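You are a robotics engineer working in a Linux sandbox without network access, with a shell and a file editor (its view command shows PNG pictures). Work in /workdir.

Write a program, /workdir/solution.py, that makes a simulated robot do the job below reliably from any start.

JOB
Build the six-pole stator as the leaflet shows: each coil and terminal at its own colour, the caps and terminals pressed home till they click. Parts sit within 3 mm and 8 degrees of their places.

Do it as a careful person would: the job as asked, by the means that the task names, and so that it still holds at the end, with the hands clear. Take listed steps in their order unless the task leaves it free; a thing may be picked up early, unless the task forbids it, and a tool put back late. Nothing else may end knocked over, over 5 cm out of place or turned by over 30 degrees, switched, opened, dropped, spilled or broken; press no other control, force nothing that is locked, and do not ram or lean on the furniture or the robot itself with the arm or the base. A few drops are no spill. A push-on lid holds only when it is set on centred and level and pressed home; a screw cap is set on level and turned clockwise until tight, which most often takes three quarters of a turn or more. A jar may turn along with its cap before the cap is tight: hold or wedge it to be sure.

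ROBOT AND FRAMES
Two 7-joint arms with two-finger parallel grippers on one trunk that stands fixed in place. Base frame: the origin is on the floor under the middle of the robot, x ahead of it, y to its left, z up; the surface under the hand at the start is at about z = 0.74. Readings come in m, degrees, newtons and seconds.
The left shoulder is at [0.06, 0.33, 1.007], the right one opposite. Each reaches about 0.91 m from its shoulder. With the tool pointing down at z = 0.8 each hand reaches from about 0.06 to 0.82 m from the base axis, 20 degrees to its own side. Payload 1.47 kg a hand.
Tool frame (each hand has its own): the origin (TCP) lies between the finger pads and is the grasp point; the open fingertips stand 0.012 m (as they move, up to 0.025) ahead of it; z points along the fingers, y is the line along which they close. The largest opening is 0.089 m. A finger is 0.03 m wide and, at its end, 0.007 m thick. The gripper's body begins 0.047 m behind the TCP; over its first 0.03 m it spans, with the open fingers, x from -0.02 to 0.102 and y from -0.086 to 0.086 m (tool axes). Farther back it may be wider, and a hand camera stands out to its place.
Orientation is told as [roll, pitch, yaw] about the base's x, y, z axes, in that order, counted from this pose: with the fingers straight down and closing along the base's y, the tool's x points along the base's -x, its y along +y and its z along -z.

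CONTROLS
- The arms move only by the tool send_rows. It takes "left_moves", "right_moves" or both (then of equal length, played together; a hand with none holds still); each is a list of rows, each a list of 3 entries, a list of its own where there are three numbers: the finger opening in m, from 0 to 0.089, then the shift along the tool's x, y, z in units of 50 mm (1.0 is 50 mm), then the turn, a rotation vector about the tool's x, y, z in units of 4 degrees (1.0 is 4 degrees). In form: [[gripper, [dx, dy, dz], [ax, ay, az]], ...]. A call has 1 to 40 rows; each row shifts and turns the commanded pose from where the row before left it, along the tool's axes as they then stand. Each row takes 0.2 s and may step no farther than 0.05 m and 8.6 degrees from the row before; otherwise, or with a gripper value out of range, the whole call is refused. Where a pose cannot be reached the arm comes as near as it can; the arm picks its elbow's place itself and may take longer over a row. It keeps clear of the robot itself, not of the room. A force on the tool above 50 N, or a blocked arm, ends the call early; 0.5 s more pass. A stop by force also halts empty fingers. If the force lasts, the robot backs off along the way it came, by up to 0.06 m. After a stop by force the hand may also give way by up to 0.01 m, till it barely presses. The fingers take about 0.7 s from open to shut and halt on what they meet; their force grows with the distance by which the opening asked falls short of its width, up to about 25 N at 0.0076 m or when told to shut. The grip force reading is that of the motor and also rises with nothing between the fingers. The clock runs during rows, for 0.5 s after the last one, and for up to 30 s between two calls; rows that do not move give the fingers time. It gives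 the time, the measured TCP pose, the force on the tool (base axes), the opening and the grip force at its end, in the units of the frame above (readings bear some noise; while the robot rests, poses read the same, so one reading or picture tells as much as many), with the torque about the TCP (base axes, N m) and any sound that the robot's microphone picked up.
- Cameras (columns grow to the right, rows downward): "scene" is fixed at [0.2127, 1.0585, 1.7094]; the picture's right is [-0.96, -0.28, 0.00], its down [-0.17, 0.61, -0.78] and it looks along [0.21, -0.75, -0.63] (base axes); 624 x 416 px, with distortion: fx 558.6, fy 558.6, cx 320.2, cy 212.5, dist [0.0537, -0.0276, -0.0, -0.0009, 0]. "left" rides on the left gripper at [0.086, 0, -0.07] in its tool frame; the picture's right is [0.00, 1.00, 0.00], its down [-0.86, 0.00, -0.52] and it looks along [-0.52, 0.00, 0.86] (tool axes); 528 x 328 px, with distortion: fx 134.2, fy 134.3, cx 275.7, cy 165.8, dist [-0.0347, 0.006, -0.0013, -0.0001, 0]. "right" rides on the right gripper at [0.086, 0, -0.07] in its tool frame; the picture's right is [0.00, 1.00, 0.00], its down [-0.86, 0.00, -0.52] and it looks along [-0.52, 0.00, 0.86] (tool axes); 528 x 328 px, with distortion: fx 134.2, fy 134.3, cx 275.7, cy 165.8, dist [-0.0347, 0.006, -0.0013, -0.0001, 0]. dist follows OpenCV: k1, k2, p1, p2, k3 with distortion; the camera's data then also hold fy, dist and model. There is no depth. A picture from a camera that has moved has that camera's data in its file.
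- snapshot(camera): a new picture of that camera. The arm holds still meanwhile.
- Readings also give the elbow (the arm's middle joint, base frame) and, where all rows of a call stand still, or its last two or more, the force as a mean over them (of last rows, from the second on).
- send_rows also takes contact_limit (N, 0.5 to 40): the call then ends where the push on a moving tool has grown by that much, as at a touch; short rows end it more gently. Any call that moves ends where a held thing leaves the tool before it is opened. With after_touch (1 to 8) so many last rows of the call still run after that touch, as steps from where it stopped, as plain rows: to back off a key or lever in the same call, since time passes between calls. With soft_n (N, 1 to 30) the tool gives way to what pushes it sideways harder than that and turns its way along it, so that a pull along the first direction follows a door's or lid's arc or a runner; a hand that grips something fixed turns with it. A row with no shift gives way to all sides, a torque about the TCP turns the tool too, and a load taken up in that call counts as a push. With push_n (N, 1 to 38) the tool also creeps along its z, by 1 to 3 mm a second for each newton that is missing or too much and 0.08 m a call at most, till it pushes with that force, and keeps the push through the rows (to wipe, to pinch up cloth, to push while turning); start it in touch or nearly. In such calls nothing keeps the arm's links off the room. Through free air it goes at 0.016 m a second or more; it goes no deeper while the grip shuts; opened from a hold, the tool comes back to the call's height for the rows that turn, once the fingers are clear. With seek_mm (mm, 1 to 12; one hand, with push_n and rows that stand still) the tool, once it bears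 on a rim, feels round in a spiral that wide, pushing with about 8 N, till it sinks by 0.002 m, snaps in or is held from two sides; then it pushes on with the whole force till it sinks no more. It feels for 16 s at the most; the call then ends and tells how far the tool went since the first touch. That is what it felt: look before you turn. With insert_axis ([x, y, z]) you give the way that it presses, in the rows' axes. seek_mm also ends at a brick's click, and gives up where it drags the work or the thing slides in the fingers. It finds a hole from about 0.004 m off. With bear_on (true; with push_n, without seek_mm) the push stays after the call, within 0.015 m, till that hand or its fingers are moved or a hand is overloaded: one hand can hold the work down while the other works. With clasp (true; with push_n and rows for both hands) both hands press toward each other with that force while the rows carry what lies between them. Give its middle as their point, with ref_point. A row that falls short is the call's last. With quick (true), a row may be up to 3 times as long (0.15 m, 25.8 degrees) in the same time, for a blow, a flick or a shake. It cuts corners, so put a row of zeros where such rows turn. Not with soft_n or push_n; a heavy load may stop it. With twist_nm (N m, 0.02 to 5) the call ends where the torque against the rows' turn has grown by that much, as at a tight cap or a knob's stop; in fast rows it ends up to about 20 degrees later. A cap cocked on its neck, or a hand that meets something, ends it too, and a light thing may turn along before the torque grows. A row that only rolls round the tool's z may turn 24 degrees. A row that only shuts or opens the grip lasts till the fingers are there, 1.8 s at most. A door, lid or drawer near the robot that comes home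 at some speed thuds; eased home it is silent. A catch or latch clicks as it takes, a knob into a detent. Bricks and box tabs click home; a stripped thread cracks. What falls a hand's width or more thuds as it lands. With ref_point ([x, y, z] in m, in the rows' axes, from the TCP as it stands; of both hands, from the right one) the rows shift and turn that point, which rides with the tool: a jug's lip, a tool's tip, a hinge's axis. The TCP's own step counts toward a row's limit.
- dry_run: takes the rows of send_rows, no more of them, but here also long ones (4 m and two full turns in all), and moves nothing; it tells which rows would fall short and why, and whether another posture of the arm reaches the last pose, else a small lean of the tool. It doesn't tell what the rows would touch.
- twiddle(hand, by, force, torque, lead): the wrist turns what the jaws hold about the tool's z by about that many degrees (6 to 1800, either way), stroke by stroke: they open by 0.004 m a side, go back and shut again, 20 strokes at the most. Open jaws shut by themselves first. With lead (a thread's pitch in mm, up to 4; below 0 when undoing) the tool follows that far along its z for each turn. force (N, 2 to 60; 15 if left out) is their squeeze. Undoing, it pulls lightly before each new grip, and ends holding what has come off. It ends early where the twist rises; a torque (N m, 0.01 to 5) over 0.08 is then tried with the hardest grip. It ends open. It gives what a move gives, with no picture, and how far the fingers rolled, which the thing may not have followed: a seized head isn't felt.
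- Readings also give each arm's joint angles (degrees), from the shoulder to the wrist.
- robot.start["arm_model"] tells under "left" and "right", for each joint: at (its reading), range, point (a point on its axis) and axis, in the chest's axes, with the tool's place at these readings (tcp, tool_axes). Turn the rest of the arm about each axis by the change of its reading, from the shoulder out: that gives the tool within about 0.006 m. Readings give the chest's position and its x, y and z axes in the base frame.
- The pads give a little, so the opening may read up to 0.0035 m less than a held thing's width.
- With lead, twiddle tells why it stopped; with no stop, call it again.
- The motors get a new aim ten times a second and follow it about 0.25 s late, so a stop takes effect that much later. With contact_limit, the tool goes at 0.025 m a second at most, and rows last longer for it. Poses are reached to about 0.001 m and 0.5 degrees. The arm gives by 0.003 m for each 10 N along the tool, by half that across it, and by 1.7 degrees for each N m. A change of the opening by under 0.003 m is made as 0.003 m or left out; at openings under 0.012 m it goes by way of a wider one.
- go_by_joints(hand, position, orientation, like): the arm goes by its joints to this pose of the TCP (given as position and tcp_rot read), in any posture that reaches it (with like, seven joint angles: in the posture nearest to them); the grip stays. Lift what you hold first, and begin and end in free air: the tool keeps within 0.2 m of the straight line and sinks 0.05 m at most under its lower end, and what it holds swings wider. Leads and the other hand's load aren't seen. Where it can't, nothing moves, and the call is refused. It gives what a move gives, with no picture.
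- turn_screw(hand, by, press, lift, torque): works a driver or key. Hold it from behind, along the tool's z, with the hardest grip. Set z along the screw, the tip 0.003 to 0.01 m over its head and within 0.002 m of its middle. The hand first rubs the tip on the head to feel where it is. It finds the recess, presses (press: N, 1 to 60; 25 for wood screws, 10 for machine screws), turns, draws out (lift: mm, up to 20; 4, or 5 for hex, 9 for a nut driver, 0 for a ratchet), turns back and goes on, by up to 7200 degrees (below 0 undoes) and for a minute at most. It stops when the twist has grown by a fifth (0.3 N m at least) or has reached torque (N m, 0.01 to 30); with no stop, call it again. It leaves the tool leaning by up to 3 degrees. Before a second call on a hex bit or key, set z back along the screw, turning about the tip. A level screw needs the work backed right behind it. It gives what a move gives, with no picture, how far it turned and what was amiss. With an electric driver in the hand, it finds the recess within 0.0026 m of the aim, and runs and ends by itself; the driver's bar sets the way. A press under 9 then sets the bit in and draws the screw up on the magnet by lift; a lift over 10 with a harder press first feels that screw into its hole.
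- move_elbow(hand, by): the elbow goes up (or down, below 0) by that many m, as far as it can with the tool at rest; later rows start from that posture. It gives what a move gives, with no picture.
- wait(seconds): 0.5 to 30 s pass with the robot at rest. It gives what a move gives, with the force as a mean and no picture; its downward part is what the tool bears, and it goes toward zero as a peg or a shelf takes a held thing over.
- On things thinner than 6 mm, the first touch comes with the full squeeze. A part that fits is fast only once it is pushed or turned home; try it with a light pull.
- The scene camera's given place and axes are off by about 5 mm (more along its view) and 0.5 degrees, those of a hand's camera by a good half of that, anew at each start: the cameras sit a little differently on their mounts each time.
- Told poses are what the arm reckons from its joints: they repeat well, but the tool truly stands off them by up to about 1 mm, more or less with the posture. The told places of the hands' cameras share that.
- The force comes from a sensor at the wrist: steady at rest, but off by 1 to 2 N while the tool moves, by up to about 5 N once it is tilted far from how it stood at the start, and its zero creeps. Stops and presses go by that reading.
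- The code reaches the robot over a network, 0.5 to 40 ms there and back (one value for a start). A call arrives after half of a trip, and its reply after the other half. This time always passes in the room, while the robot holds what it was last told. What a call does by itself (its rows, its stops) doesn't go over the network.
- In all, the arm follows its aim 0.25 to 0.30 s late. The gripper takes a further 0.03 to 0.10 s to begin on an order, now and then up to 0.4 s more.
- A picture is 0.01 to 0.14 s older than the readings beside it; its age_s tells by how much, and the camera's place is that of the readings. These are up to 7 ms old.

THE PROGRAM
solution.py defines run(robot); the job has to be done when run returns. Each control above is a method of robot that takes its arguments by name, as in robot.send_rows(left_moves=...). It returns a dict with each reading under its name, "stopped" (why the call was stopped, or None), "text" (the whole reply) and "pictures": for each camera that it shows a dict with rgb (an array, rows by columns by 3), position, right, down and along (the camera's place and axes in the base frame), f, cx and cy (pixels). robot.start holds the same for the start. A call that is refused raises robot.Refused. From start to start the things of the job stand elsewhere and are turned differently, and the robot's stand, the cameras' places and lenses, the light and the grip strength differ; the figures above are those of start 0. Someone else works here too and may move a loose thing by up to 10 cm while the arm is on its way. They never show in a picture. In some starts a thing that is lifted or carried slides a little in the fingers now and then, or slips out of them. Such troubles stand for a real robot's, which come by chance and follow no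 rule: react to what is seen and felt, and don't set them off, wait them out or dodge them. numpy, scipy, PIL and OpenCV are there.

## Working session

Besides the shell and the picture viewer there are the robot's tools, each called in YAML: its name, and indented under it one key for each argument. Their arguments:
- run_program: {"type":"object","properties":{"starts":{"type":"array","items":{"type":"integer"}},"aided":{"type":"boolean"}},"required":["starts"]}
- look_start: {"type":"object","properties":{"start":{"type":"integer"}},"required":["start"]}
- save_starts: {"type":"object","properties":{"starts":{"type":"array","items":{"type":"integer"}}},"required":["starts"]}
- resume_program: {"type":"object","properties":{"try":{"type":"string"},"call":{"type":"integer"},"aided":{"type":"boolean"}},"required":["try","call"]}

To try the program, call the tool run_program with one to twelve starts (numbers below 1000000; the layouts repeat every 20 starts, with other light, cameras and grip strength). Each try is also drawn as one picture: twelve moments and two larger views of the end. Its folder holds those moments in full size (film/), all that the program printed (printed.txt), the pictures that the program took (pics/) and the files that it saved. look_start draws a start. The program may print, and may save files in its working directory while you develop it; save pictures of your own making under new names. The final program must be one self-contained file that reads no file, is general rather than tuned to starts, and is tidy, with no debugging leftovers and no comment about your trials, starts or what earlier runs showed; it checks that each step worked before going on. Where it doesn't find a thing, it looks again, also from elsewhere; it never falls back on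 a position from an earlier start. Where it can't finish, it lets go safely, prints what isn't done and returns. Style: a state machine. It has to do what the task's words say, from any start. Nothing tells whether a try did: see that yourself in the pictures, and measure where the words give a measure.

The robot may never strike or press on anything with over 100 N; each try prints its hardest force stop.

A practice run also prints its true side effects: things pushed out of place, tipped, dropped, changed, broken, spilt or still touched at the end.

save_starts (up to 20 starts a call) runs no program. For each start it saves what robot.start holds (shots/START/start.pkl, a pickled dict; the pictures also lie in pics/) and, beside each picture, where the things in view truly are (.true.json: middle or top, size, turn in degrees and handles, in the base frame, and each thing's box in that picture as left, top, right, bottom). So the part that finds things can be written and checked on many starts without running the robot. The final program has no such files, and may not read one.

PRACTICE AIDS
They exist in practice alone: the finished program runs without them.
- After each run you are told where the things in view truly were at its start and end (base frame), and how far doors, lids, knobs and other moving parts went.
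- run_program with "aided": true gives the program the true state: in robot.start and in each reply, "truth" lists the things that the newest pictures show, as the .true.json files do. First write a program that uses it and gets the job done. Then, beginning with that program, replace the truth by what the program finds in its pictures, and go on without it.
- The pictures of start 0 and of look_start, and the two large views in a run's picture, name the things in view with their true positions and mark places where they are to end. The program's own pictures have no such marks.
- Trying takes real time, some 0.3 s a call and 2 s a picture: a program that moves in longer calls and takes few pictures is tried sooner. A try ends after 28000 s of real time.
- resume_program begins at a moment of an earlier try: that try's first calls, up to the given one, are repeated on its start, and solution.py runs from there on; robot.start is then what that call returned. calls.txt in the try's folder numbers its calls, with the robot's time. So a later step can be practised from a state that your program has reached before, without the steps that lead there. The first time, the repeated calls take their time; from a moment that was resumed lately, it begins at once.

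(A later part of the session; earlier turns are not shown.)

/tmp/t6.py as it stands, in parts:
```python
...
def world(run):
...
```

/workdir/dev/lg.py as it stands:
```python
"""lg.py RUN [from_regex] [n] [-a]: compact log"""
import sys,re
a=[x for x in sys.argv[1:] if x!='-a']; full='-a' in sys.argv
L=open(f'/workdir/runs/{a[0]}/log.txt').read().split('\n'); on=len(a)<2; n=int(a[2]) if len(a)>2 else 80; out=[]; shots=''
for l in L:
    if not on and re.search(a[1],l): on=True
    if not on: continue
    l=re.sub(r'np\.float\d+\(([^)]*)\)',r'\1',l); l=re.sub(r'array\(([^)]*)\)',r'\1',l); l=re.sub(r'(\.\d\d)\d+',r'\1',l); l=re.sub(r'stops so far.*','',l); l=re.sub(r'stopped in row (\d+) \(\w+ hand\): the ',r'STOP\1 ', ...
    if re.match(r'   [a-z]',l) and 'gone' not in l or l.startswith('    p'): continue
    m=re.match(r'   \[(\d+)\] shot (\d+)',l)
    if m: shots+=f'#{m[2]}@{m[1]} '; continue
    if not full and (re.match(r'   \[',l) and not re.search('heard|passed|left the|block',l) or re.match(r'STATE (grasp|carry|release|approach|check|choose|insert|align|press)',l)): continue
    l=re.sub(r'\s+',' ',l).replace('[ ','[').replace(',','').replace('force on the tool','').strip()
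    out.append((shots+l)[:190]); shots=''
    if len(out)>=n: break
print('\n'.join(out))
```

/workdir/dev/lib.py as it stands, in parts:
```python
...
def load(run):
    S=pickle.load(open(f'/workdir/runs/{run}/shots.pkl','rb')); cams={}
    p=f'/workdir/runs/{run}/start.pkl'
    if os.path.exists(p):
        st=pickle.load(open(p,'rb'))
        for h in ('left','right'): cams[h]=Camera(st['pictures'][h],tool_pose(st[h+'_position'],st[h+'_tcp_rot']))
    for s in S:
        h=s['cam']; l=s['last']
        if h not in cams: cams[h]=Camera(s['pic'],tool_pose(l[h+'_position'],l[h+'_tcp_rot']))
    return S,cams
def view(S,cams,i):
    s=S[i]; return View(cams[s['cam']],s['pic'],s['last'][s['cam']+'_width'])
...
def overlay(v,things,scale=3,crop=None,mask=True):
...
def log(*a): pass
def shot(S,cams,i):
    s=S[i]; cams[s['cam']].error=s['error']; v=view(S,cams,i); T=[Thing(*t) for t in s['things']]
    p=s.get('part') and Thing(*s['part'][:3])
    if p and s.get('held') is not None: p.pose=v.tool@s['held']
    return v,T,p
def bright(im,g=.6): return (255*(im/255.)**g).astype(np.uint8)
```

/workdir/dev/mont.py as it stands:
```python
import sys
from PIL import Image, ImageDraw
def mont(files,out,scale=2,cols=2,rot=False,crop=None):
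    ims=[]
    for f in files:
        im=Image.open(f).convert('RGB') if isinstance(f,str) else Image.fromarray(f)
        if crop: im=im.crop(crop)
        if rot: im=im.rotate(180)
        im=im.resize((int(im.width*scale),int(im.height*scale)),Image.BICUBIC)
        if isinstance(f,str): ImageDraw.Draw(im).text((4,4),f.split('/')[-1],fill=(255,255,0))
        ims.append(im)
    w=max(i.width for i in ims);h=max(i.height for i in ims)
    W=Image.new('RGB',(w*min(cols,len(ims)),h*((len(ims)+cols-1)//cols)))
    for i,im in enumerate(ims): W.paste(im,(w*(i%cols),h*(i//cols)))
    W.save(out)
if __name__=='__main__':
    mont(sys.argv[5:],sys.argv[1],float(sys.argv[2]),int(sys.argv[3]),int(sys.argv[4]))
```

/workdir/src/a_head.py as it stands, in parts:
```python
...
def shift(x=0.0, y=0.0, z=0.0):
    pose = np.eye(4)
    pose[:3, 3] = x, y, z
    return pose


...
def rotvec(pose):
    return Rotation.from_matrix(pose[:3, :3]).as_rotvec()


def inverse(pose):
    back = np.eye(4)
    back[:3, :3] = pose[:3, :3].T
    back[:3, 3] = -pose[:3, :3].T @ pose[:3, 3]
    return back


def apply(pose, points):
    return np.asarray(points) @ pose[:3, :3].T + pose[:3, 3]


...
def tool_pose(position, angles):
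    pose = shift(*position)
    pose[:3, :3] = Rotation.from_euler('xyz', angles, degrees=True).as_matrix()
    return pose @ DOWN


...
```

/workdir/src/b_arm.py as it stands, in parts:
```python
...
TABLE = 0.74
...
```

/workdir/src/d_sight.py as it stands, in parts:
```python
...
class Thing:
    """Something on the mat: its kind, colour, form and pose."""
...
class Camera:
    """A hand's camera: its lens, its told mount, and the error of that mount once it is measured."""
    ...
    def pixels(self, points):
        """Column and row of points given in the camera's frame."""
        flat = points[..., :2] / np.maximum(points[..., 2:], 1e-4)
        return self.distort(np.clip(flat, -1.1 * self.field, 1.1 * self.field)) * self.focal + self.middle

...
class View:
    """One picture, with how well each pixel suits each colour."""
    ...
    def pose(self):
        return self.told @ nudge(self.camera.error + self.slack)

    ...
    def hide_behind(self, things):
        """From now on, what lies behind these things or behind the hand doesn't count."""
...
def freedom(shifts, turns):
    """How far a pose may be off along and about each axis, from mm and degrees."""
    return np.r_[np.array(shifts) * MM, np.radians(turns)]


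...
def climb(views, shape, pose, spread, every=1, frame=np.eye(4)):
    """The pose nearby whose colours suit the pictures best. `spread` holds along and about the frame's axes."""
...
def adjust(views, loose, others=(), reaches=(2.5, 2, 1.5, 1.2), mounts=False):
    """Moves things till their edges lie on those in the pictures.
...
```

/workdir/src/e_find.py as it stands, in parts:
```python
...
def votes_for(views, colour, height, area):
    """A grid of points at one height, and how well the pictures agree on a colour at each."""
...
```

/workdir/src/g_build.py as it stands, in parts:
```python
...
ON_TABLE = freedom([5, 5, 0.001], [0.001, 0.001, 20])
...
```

View /tmp/a.png

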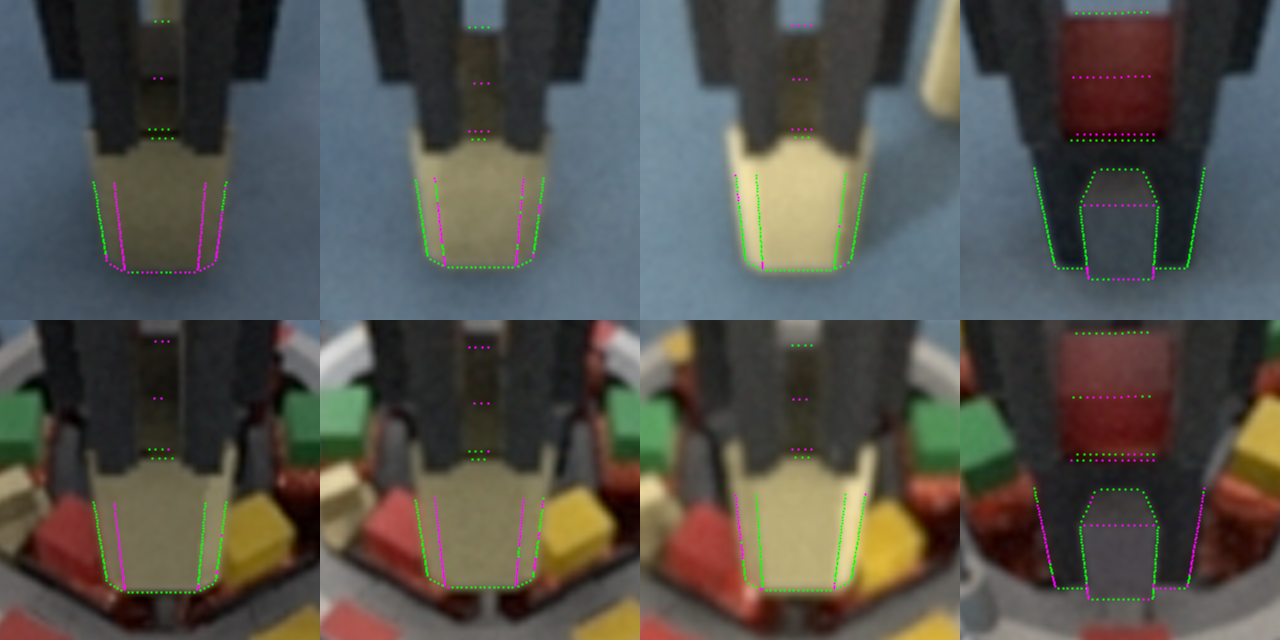

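```bash
cd /workdir; cat > /tmp/t18.py <<'EOF'
exec(open('/workdir/dev/lib.py').read())
def bias(S,cams,h,err):
    out={'wedge':[],'coil':[],'cap':[]}
    for i,s in enumerate(S):
        if s['tag']!='align' or s['cam']!=h or S[i-1]['tag']!='grasp' or s['part'][0] not in out: continue
        k=s['part'][0]; r=[]
        for q in (S[i-1],s):
            tool=tool_pose(q['last'][h+'_position'],q['last'][h+'_tcp_rot'])
            c=[(np.linalg.norm(apply(inverse(tool),t['centre'])-(0,0,.03)),apply(inverse(tool),t['centre'])*1e3,t) for t in q['truth'] or [] if k in t['name']]
            r.append(min(c,key=lambda e:e[0])[1])
        v,T,p=shot(S,cams,i-1); cams[h].error=err; p.pose=v.tool@s['held']
        adjust([v],[(p,shift(*p.centre),freedom([1.5,1.5,.2],[.5,.5,2]))],[t for t in T if np.linalg.norm(t.centre-p.centre)>.01])
        c0={'wedge':(-.0011,0,.034),'coil':(.0015,0,.034),'cap':(0,0,.0075)}[k]
        out[k].append(apply(inverse(v.tool)@p.pose,c0)[0]*1e3-r[0][0])
    return ' '.join(f'{k}{len(x)}:{np.mean(x):.1f}' for k,x in out.items() if x)
for run in sys.argv[1:]:
    S,cams=load(run); w=pickle.load(open(f'/workdir/runs/{run}/world.pkl','rb'))
    for h in ('left','right'):
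        T=[Thing(*t) for t in w['things']]; e0=w['errors'][h]; b0=bias(S,cams,h,e0); cams[h].error=e0
        V=[view(S,cams,i) for i,s in enumerate(S) if s['tag']=='survey' and s['cam']==h]; t=time.time()
        L=[(t,shift(*t.centre),ON_TABLE) for t in T if t.kind in('housing','coil','wedge','ring','block')]
        adjust(V,L,[t for t in T if t.kind in('leaflet','cap','terminal')],(2.5,2,1.5,1.2),True); e1=cams[h].error; t=time.time()-t
        print(run[-2:],h[0],e0[:3]*1e3,np.degrees(e0[3:]),b0,'->',e1[:3]*1e3,np.degrees(e1[3:]),bias(S,cams,h,e1),round(t))
EOF
python3 /tmp/t18.py 015_start4{3,4,5,6,8,9}
```

```text
43 l [-1.07  1.63  2.82] [ 0.04 -0.1   0.15] wedge6:-1.9 coil1:-1.3 -> [-0.92  1.8   2.86] [ 0.07 -0.1   0.18] wedge6:-2.1 coil1:-1.4 3
43 r [-1.99 -0.61  1.4 ] [-0.15  0.15  0.21] wedge1:-0.5 coil5:-0.2 cap3:-0.5 -> [-1.84 -0.81  1.68] [-0.19  0.1   0.22] wedge1:-0.4 coil5:-0.1 cap3:-0.3 2
44 l [-0.02 -0.19  5.36] [-0.21  0.04  0.39] wedge6:-0.7 coil2:-0.4 -> [ 0.19 -0.01  5.38] [-0.16  0.03  0.41] wedge6:-0.8 coil2:-0.5 3
44 r [ 2.31  4.44 -0.33] [-0.04 -0.11 -0.18] coil4:0.2 cap3:-0.4 -> [ 2.61  4.28 -0.25] [-0.07 -0.17 -0.21] coil4:0.3 cap3:-0.3 2
45 l [ 2.61 -1.51 -2.37] [-0.56  0.01  0.13] wedge6:-0.1 coil5:1.4 cap1:1.0 -> [ 2.85 -1.59 -2.51] [-0.6  -0.01  0.08] wedge6:-0.1 coil5:1.4 cap1:0.9 3
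45 r [ 1.79  1.8  -5.05] [-0.15  0.27  0.12] coil3:-0.4 cap2:-1.2 -> [ 1.9   1.61 -4.84] [-0.22  0.24  0.14] coil3:-0.4 cap2:-1.2 3
46 l [-0.02 -0.84  5.03] [-0.36 -0.34 -0.15] wedge6:-1.8 coil1:-0.4 -> [ 0.19 -0.62  5.04] [-0.31 -0.36 -0.19] wedge6:-1.9 coil1:-0.5 3
46 r [1.91 3.93 1.79] [0.01 0.45 0.08] coil5:0.2 cap3:-1.5 -> [1.91 3.92 1.95] [-0.04  0.44  0.04] coil5:0.0 cap3:-1.6 3
48 l [ 0.83 -0.9  -5.18] [-0.12  0.13 -0.05] wedge2:-1.5 cap1:-0.4 -> [ 1.04 -0.9  -5.06] [-0.12  0.12 -0.08] wedge2:-1.5 cap1:-0.4 3
48 r [0.84 2.83 1.66] [ 0.17  0.32 -0.32] wedge4:-0.7 coil6:-0.1 cap2:-0.5 -> [0.92 2.49 1.9 ] [ 0.11  0.3  -0.35] wedge4:-0.5 coil6:0.0 cap2:-0.2 2
49 l [-0.96  0.88 -2.85] [-0.07 -0.02 -0.02] wedge6:-2.2 coil3:-1.4 cap2:-1.6 -> [-0.82  0.91 -2.78] [-0.08 -0.03 -0.04] wedge6:-2.2 coil3:-1.5 cap2:-1.6 3
49 r [-0.21  4.68  1.82] [ 0.03  0.38 -0.29] coil4:-0.3 cap1:-1.6 -> [0.19 4.42 1.88] [ 0.08  0.34 -0.33] coil4:0.1 cap1:-1.0 2
```

```bash
cd /workdir; cat > /tmp/t19.py <<'EOF'
import re,sys,glob,numpy as np
np.set_printoptions(precision=2,suppress=True,linewidth=190)
R={}
for d in sorted(sum((glob.glob('/workdir/runs/'+a+'*') for a in sys.argv[1:]),[])):
    for l in open(d+'/log.txt'):
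        l=re.sub(r'np\.float\d+\(([^)]*)\)',r'\1',l)
        if l.startswith('  plan'): k=[x for x in l.split() if x in('coil','wedge','ring','cap','terminal')][0]
        if l.startswith('  check'): R.setdefault(k,[]).append([float(x) for x in re.findall(r'-?\d+\.?\d*(?:e-?\d+)?',l)])
for k,r in R.items():
    r=np.array(r); print(k,len(r),'share base quality area x y z rx ry rz'); print(np.percentile(r,[0,10,50,90,100],axis=0))
EOF
python3 /tmp/t19.py 015; cat > /tmp/t20.py <<'EOF'
exec(open('/workdir/dev/lib.py').read())
ims=[]
for run,idx in (('015_start43',(95,96,113,114)),('015_start49',(106,107,124,125)),('015_start45',(104,105,146,147))):
    S,cams=load(run)
    for j in idx:
        v,T,p=shot(S,cams,j); p.pose=S[j]['part'][4]
        ims.append(bright(overlay(v,[p],5,(p.centre,30),False),.8)); print(S[j]['tag'],end=' ')
mont(ims,'/tmp/a.png',1,4)
EOF
python3 /tmp/t20.py
```

```text
coil 36 share base quality area x y z rx ry rz
[[   0.36    0.58    0.41  704.11   -0.6    -0.5    -1.5    -0.7    -1.     -1.7 ]
 [   0.44    0.7     0.42  743.77   -0.4    -0.2    -1.15   -0.45   -0.65   -1.1 ]
 [   0.59    0.82    0.47  778.75   -0.15   -0.      0.25    0.     -0.05   -0.2 ]
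 [   0.67    0.86    0.62  841.7     0.2     0.2     1.6     0.3     0.6     0.5 ]
 [   0.72    0.88    0.72 1015.3     0.3     0.3     3.5     0.9     0.8     1.4 ]]
wedge 36 share base quality area x y z rx ry rz
[[  0.51   0.53   0.66 220.42  -0.4   -0.3   -1.5   -0.7   -1.1   -2.3 ]
 [  0.62   0.66   0.75 236.91  -0.2   -0.2    0.45  -0.4   -0.1   -0.55]
 [  0.73   0.75   0.89 261.     0.1    0.     1.25   0.     0.5    0.1 ]
 [  0.87   0.81   0.92 290.72   0.3    0.2    2.8    0.4    0.7    0.65]
 [  0.96   0.83   0.94 304.2    0.4    0.3    4.2    0.6    0.8    1.9 ]]
ring 6 share base quality area x y z rx ry rz
[[   0.81    0.58    0.68 3258.85   -0.6    -0.7    -0.2    -0.1    -0.1    -0.2 ]
 [   0.86    0.61    0.69 3390.26   -0.35   -0.2    -0.2    -0.1    -0.1    -0.15]
 [   0.94    0.68    0.74 3679.34    0.25    0.4     0.2    -0.05    0.1    -0.1 ]
 [   0.96    0.7     0.75 3871.07    0.3     0.6     0.2     0.1     0.1    -0.1 ]
 [   0.97    0.7     0.76 3882.36    0.3     0.7     0.2     0.1     0.1    -0.1 ]]
cap 18 share base quality area x y z rx ry rz
[[   0.49    0.61    0.65  150.69   -0.6    -0.5     0.3    -0.3    -0.5  -179.8 ]
 [   0.7     0.67    0.75  152.25   -0.16   -0.3     0.77   -0.23   -0.33 -129.21]
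 [   0.8     0.74    0.88  162.39    0.05   -0.      1.35    0.1     0.     29.85]
 [   0.87    0.88    0.92  165.92    0.3     0.26    2.      0.13    0.3   159.02]
 [   0.91    0.91    0.93  168.71    0.5     0.5     2.4     0.3     0.5   179.9 ]]
terminal 7 share base quality area x y z rx ry rz
[[  0.62   0.61   0.65 208.92  -0.3   -0.5    0.7    0.    -0.8  149.9 ]
 [  0.62   0.61   0.65 210.22  -0.12  -0.38   0.82   0.18  -0.44 149.96]
 [  0.64   0.64   0.67 223.     0.1    0.1    1.1    0.4    0.   164.9 ]
 [  0.73   0.69   0.73 232.05   0.32   0.28   1.48   0.54   0.64 171.12]
 [  0.79   0.7    0.78 234.98   0.5    0.4    1.9    0.6    0.7  180.  ]]
check press check press check press check press check press check press 
```

View /tmp/a.png

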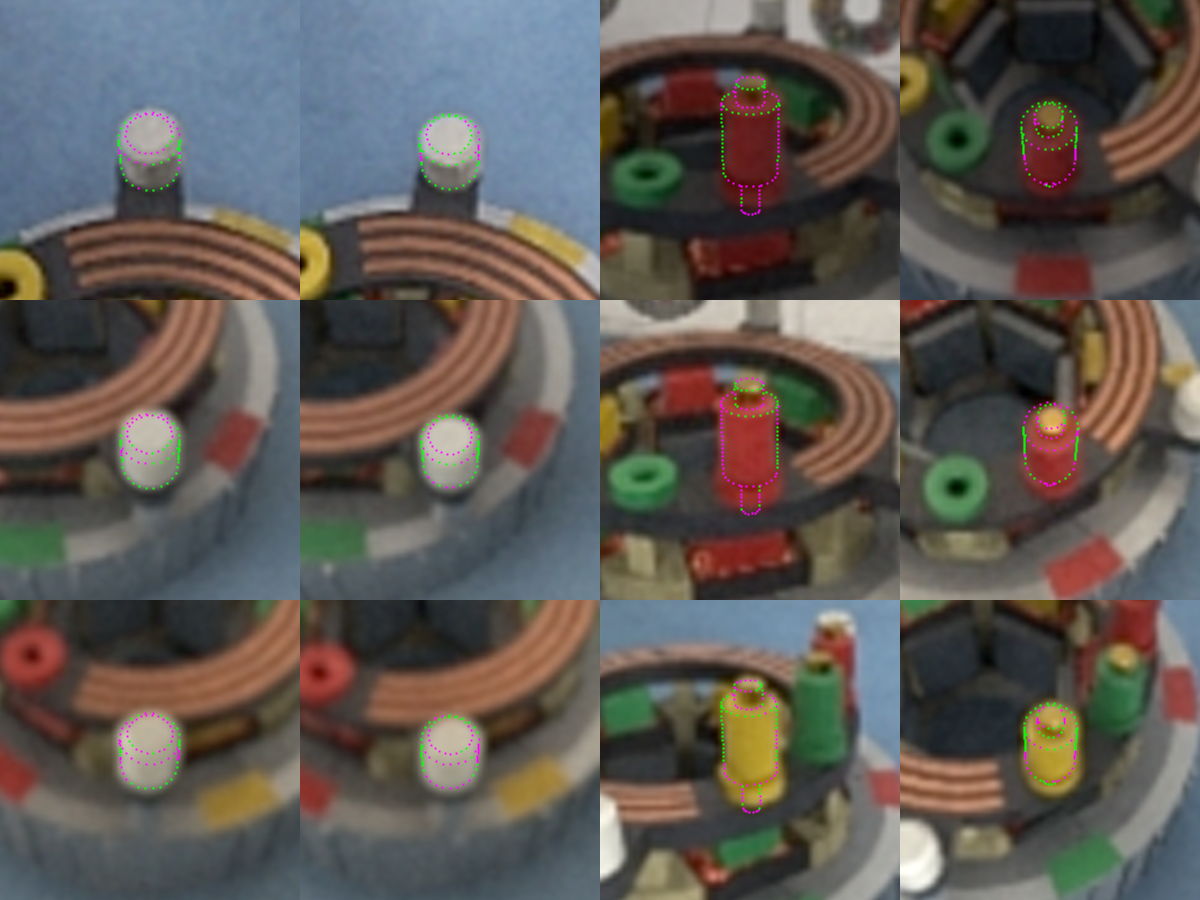

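```bash
cd /workdir; ls shots | tr '\n' ' '; cat > /tmp/t21.py <<'EOF'
exec(open('/workdir/dev/lib.py').read())
ims=[]
for d in sorted(glob.glob('/workdir/shots/*'),key=lambda d:int(d.split('/')[-1]))[:20]:
    st=pickle.load(open(d+'/start.pkl','rb')); h='right'
    c=Camera(st['pictures'][h],tool_pose(st[h+'_position'],st[h+'_tcp_rot'])); v=View(c,st['pictures'][h],0.0888)
    grid,votes=votes_for([v],'wood',TABLE+.017,((.22,-.4),(.46,-.1)))
    votes=ndimage.uniform_filter(votes,(25,5)); p=grid.reshape(-1,3)[votes.argmax()]
    u,w=np.meshgrid(np.linspace(.14,-.14,250),np.linspace(.11,-.11,200))
    px=c.pixels(apply(inverse(v.pose),np.stack([p[0]+w,p[1]+u,0*u+TABLE+.01],-1))).astype(np.float32)
    im=bright(cv2.remap(v.rgb,px,None,cv2.INTER_CUBIC).clip(0,255),.8); cv2.putText(im,d.split('/')[-1],(4,14),0,.5,(255,255,0)); ims.append(im)
mont(ims,'/tmp/a.png',1,5)
EOF
python3 /tmp/t21.py
```

```text
0 1 10 11 12 13 14 15 16 17 18 19 2 3 4 5 6 7 8 9 
```

View /tmp/a.png

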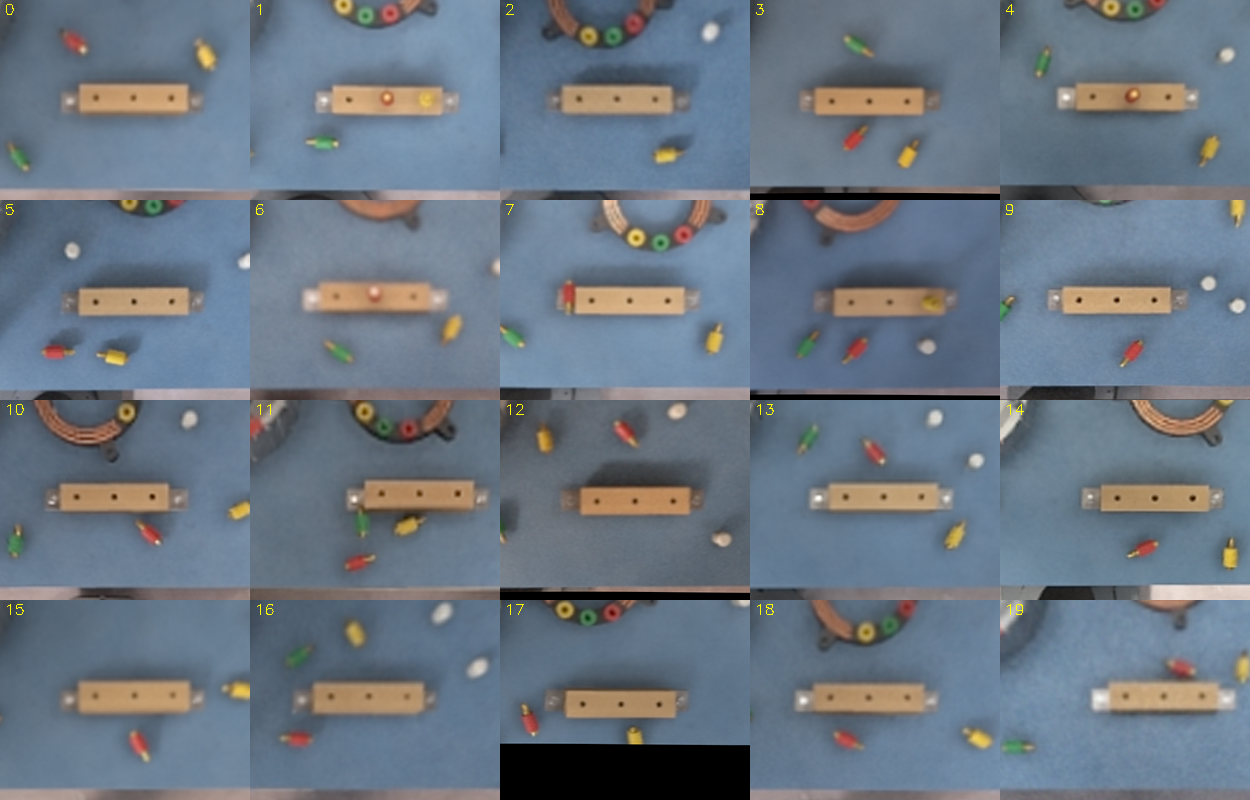

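```bash
cd /workdir; cp -r src /tmp/src_015; cat > /tmp/t22.py <<'EOF'
exec(open('/workdir/dev/lib.py').read())
S,cams=load('015_start43'); print([k for k in S[96]['last']]); 
st=pickle.load(open('runs/015_start43/start.pkl','rb')); print(st['arm_model']['left']['range'])
for run in ('015_start43','015_start44','015_start45','015_start46','015_start48','015_start49'):
    S,cams=load(run)
    for i,s in enumerate(S):
        if s['tag']=='align' and s['part'][0]=='ring' and S[i-1]['tag']=='grasp':
            for j in (i-1,i):
                v,T,p=shot(S,cams,j); T=[t for t in T if t.kind!='ring']; start=v.tool@inverse(s['part'][3]); pads=v.tool@shift(z=.02); out=[]; t=time.time()
                off=lambda:(lambda d:np.r_[(apply(d,(0,0,.02))-(0,0,.02))*1e3,np.degrees(rotvec(d))].round(1))(inverse(v.tool)@p.pose@s['part'][3])
                for c in (0,1):
                    v.hide_behind(T); p.pose=climb([v],p.shape,start,freedom([2,2,1.5],[.3,.3,3]),3,v.tool) if c else start
                    sh=adjust([v],[(p,pads,freedom([2,1.5,3],[2,3,3]))],T)[0]; out.append(f'{sh:.2f} {off()}')
                print(run[-2:],j,s['cam'][0],*out,round(time.time()-t,1))
EOF
python3 /tmp/t22.py; python3 dev/lg.py 015_start43 'plan green terminal' 30 | cut -c1-170; grep -B4 Traceback runs/015_start43/log.txt | cut -c1-170
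```

```text
['stopped', 'text', 'time', 'left_position', 'left_tcp_rot', 'left_contact_force', 'left_mean force', 'left_wrist_torque', 'left_width', 'left_finger_force', 'left_joint angles', 'left_elbow', 'right_position', 'right_tcp_rot', 'right_contact_force', 'right_mean force', 'right_wrist_torque', 'right_width', 'right_finger_force', 'right_joint angles', 'right_elbow', "right joints allow a turn about the tool's z of", 'chest position', 'chest axes']
[[-175.0, 175.0], [-116.0, 118.0], [-175.0, 175.0], [-3.0, 181.0], [-175.0, 175.0], [-95.0, 178.0], [-175.0, 175.0]]
43 88 r 0.81 [-0.2  0.6 -1.3 -0.8 -0.2  1.4] 0.70 [-0.4  0.5 -0.8  0.6  0.9  2.3] 0.1
43 89 r 0.77 [-0.1  0.6 -1.3 -0.8 -0.2  1.2] 0.94 [-0.4  0.5 -1.6  0.1 -0.2  2. ] 0.1
44 81 l 0.92 [ 1.3  0.4 -1.3  0.1  0.2  1.8] 0.52 [ 2.2  0.7  3.2 -2.5 -1.3  2.1] 0.1
44 82 l 0.94 [ 1.4  0.4 -1.4  0.1  0.1  1.8] 0.94 [ 1.4  0.4 -1.4  0.1  0.1  1.8] 0.1
45 97 l 0.88 [-2.4  0.9 -1.1  0.2  0.3 -2.2] 0.53 [ 2.7  1.1 -3.2  1.5 -1.3  0.6] 0.1
45 98 l 0.86 [-2.4  1.  -1.1  0.2  0.2 -2.1] 0.86 [-2.5  1.  -1.1  0.2  0.2 -2.2] 0.1
46 99 l 0.77 [-3.8  0.4 -0.8 -0.6  0.6  3.2] 0.69 [-3.6  1.4 -3.3 -0.9  0.1  3.6] 0.1
46 100 l 0.77 [-3.6  0.4 -0.8 -0.7  0.5  2.9] 0.93 [-4.2  0.2 -0.6  0.2 -0.1  3.5] 0.1
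48 109 l 0.96 [ 0.   0.5 -0.5 -0.1 -0.4 -0.7] 0.95 [ 0.   0.5 -0.5 -0.1 -0.4 -0.7] 0.1
48 110 l 0.95 [-0.   0.5 -0.4 -0.1 -0.3 -0.8] 0.96 [ 0.   0.5 -0.4 -0.1 -0.3 -0.8] 0.1
49 86 l 0.54 [-0.6  0.8  2.8 -2.  -2.6  0.9] 0.92 [-2.1 -0.2 -1.8  0.1 -0.3 -0.2] 0.1
49 87 l 0.42 [ 0.7  0.  -0.1 -0.6 -0.2  0.2] 0.95 [-2.1 -0.2 -1.7  0.1 -0.3 -0.2] 0.1
49 99 l 0.70 [ 0.5 -0.3 -1.4  1.   0.2 -0.1] 0.92 [ 0.3 -0.3 -1.3 -0.1  0.1 -0.5] 0.1
49 100 l 0.86 [ 0.3 -0.3 -1.4 -0.1  0.2 -0.5] 0.89 [ 0.3 -0.3 -1.4 -0.1  0.1 -0.5] 0.1
plan green terminal 402.5 -248.8 7.0 yaw -121.5 tilt 90.0 left None cost 4.4 pick [-0. 30. 58.5] goal [474. -209.2 747. ] [-0. 30. 150.]
#115@615 #116@617 seen green terminal 403.0 -247.7 7.0 yaw -124.4 tilt 90.0 0.73 (0.84 419.10) [(1.57 0.73) (1.19 0.53)] [1.3 2.9]
#117@621 held 0.50 (0.72 342.36) ([0.3 -0.2 0.6] [-0.2 0.  0.4])
#118@625 stayed 0.95 [-0.6 -0.4 -0.1 0.1 0.6]
STATE set_down ('green terminal' None)
plan green terminal 474.0 -209.2 7.0 yaw -30.0 tilt 90.0 left Step(kind='terminal' colour='green' angle=180) cost 5.7 pick [-0. 60. 150.] goal [416.2 -29.1 817.3] [-0.1 -
#119@634 #120@636 seen green terminal 476.4 -206.2 7.0 yaw -30.4 tilt 90.0 0.56 (0.75 431.73) [(1.32 0.56) (0.97 0.43)] [3.9 0.4]
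#121@641 held 0.49 (0.70 324.46) ([-1.  -0.5 0.5] [1.1 0.  -0.6])
#122@646 stayed 0.59 [-1.2 -0.4 0.6 0.7 1.3]
tight [0.80] ([-1.  -0.5 0.5] [1.1 0.  -0.6])
base [0.3 -0.4 -0.2] ring 469.5 -29.7 75.1 yaw -0.2 tilt 0.1
peck (0 0) [0.9 -0.3 -0.3]
#123@652 check [0.61 0.61] (0.69 234.97) [0.5 0.4 1.9] [0.5 -0.2 180. ]
[657] send l t1139 n10 [417.4 -29.4 876.7] [-0.4 -0.5 -0.2] F [-0.2 1.2 11.5] w 0.0 heard: snap
press 12 [0.8 0.1 -2.2] [-0.5 1.5 10.4] 1
#124@661 plan yellow terminal 305.9 -299.9 7.0 yaw -29.4 tilt 90.0 left Step(kind='terminal' colour='yellow' angle=150) cost 4.9 pick [0. 60. 150.6] goal [423.4 -2.7 817.
Traceback (most recent call last):
File "solution.py" line 1599 in run
STATE[0]=state.__name__; log('STATE'STATE[0]getattr(b'move'None) and (str(b.move.part)b.move.step and b.move.step.angle)); t=_time.process_time(); state=state()
~~~~~^^
File "solution.py" line 1352 in approach
if not self.travel(raised(hover 0.05)):
~~~~~~~~~~~^^^^^^^^^^^^^^^^^^^^^^
File "solution.py" line 1223 in travel
arm.jump(higher)
~~~~~~~~^^^^^^^^
File "solution.py" line 242 in jump
self.note(self.robot.go_by_joints(hand=self.side position=goal[:3 3].tolist()
~~~~~~~~~~~~~~~~~~~~~~~^^^^^^^^^^^^^^^^^^^^^^^^^^^^^^^^^^^^^^^^^^^^^^^
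orientation=tool_angles(goal).tolist() **like))
  plan yellow terminal    305.9  -299.9   7.0 yaw  -29.4 tilt  90.0 left Step(kind='terminal', colour='yellow', angle=150) cost 4.9 pick [  0.   60.  150.6] goal [423.4  
STATE approach ('yellow terminal', 150)
   [662] send l t1150 n37 [ 325.9 -152.   916. ] [-37.1, -10.1, 90.3] F [1.4, 0.0, -0.6] w 28.1  left hand out of reach, approached as far as the arm can: row 20 (row 20:
   [663] send l t1151 n2 [ 325.2 -152.   939.7] [-37.0, -10.1, 90.3] F [1.2, -0.2, -0.4] w 28.1 
Traceback (most recent call last):
```

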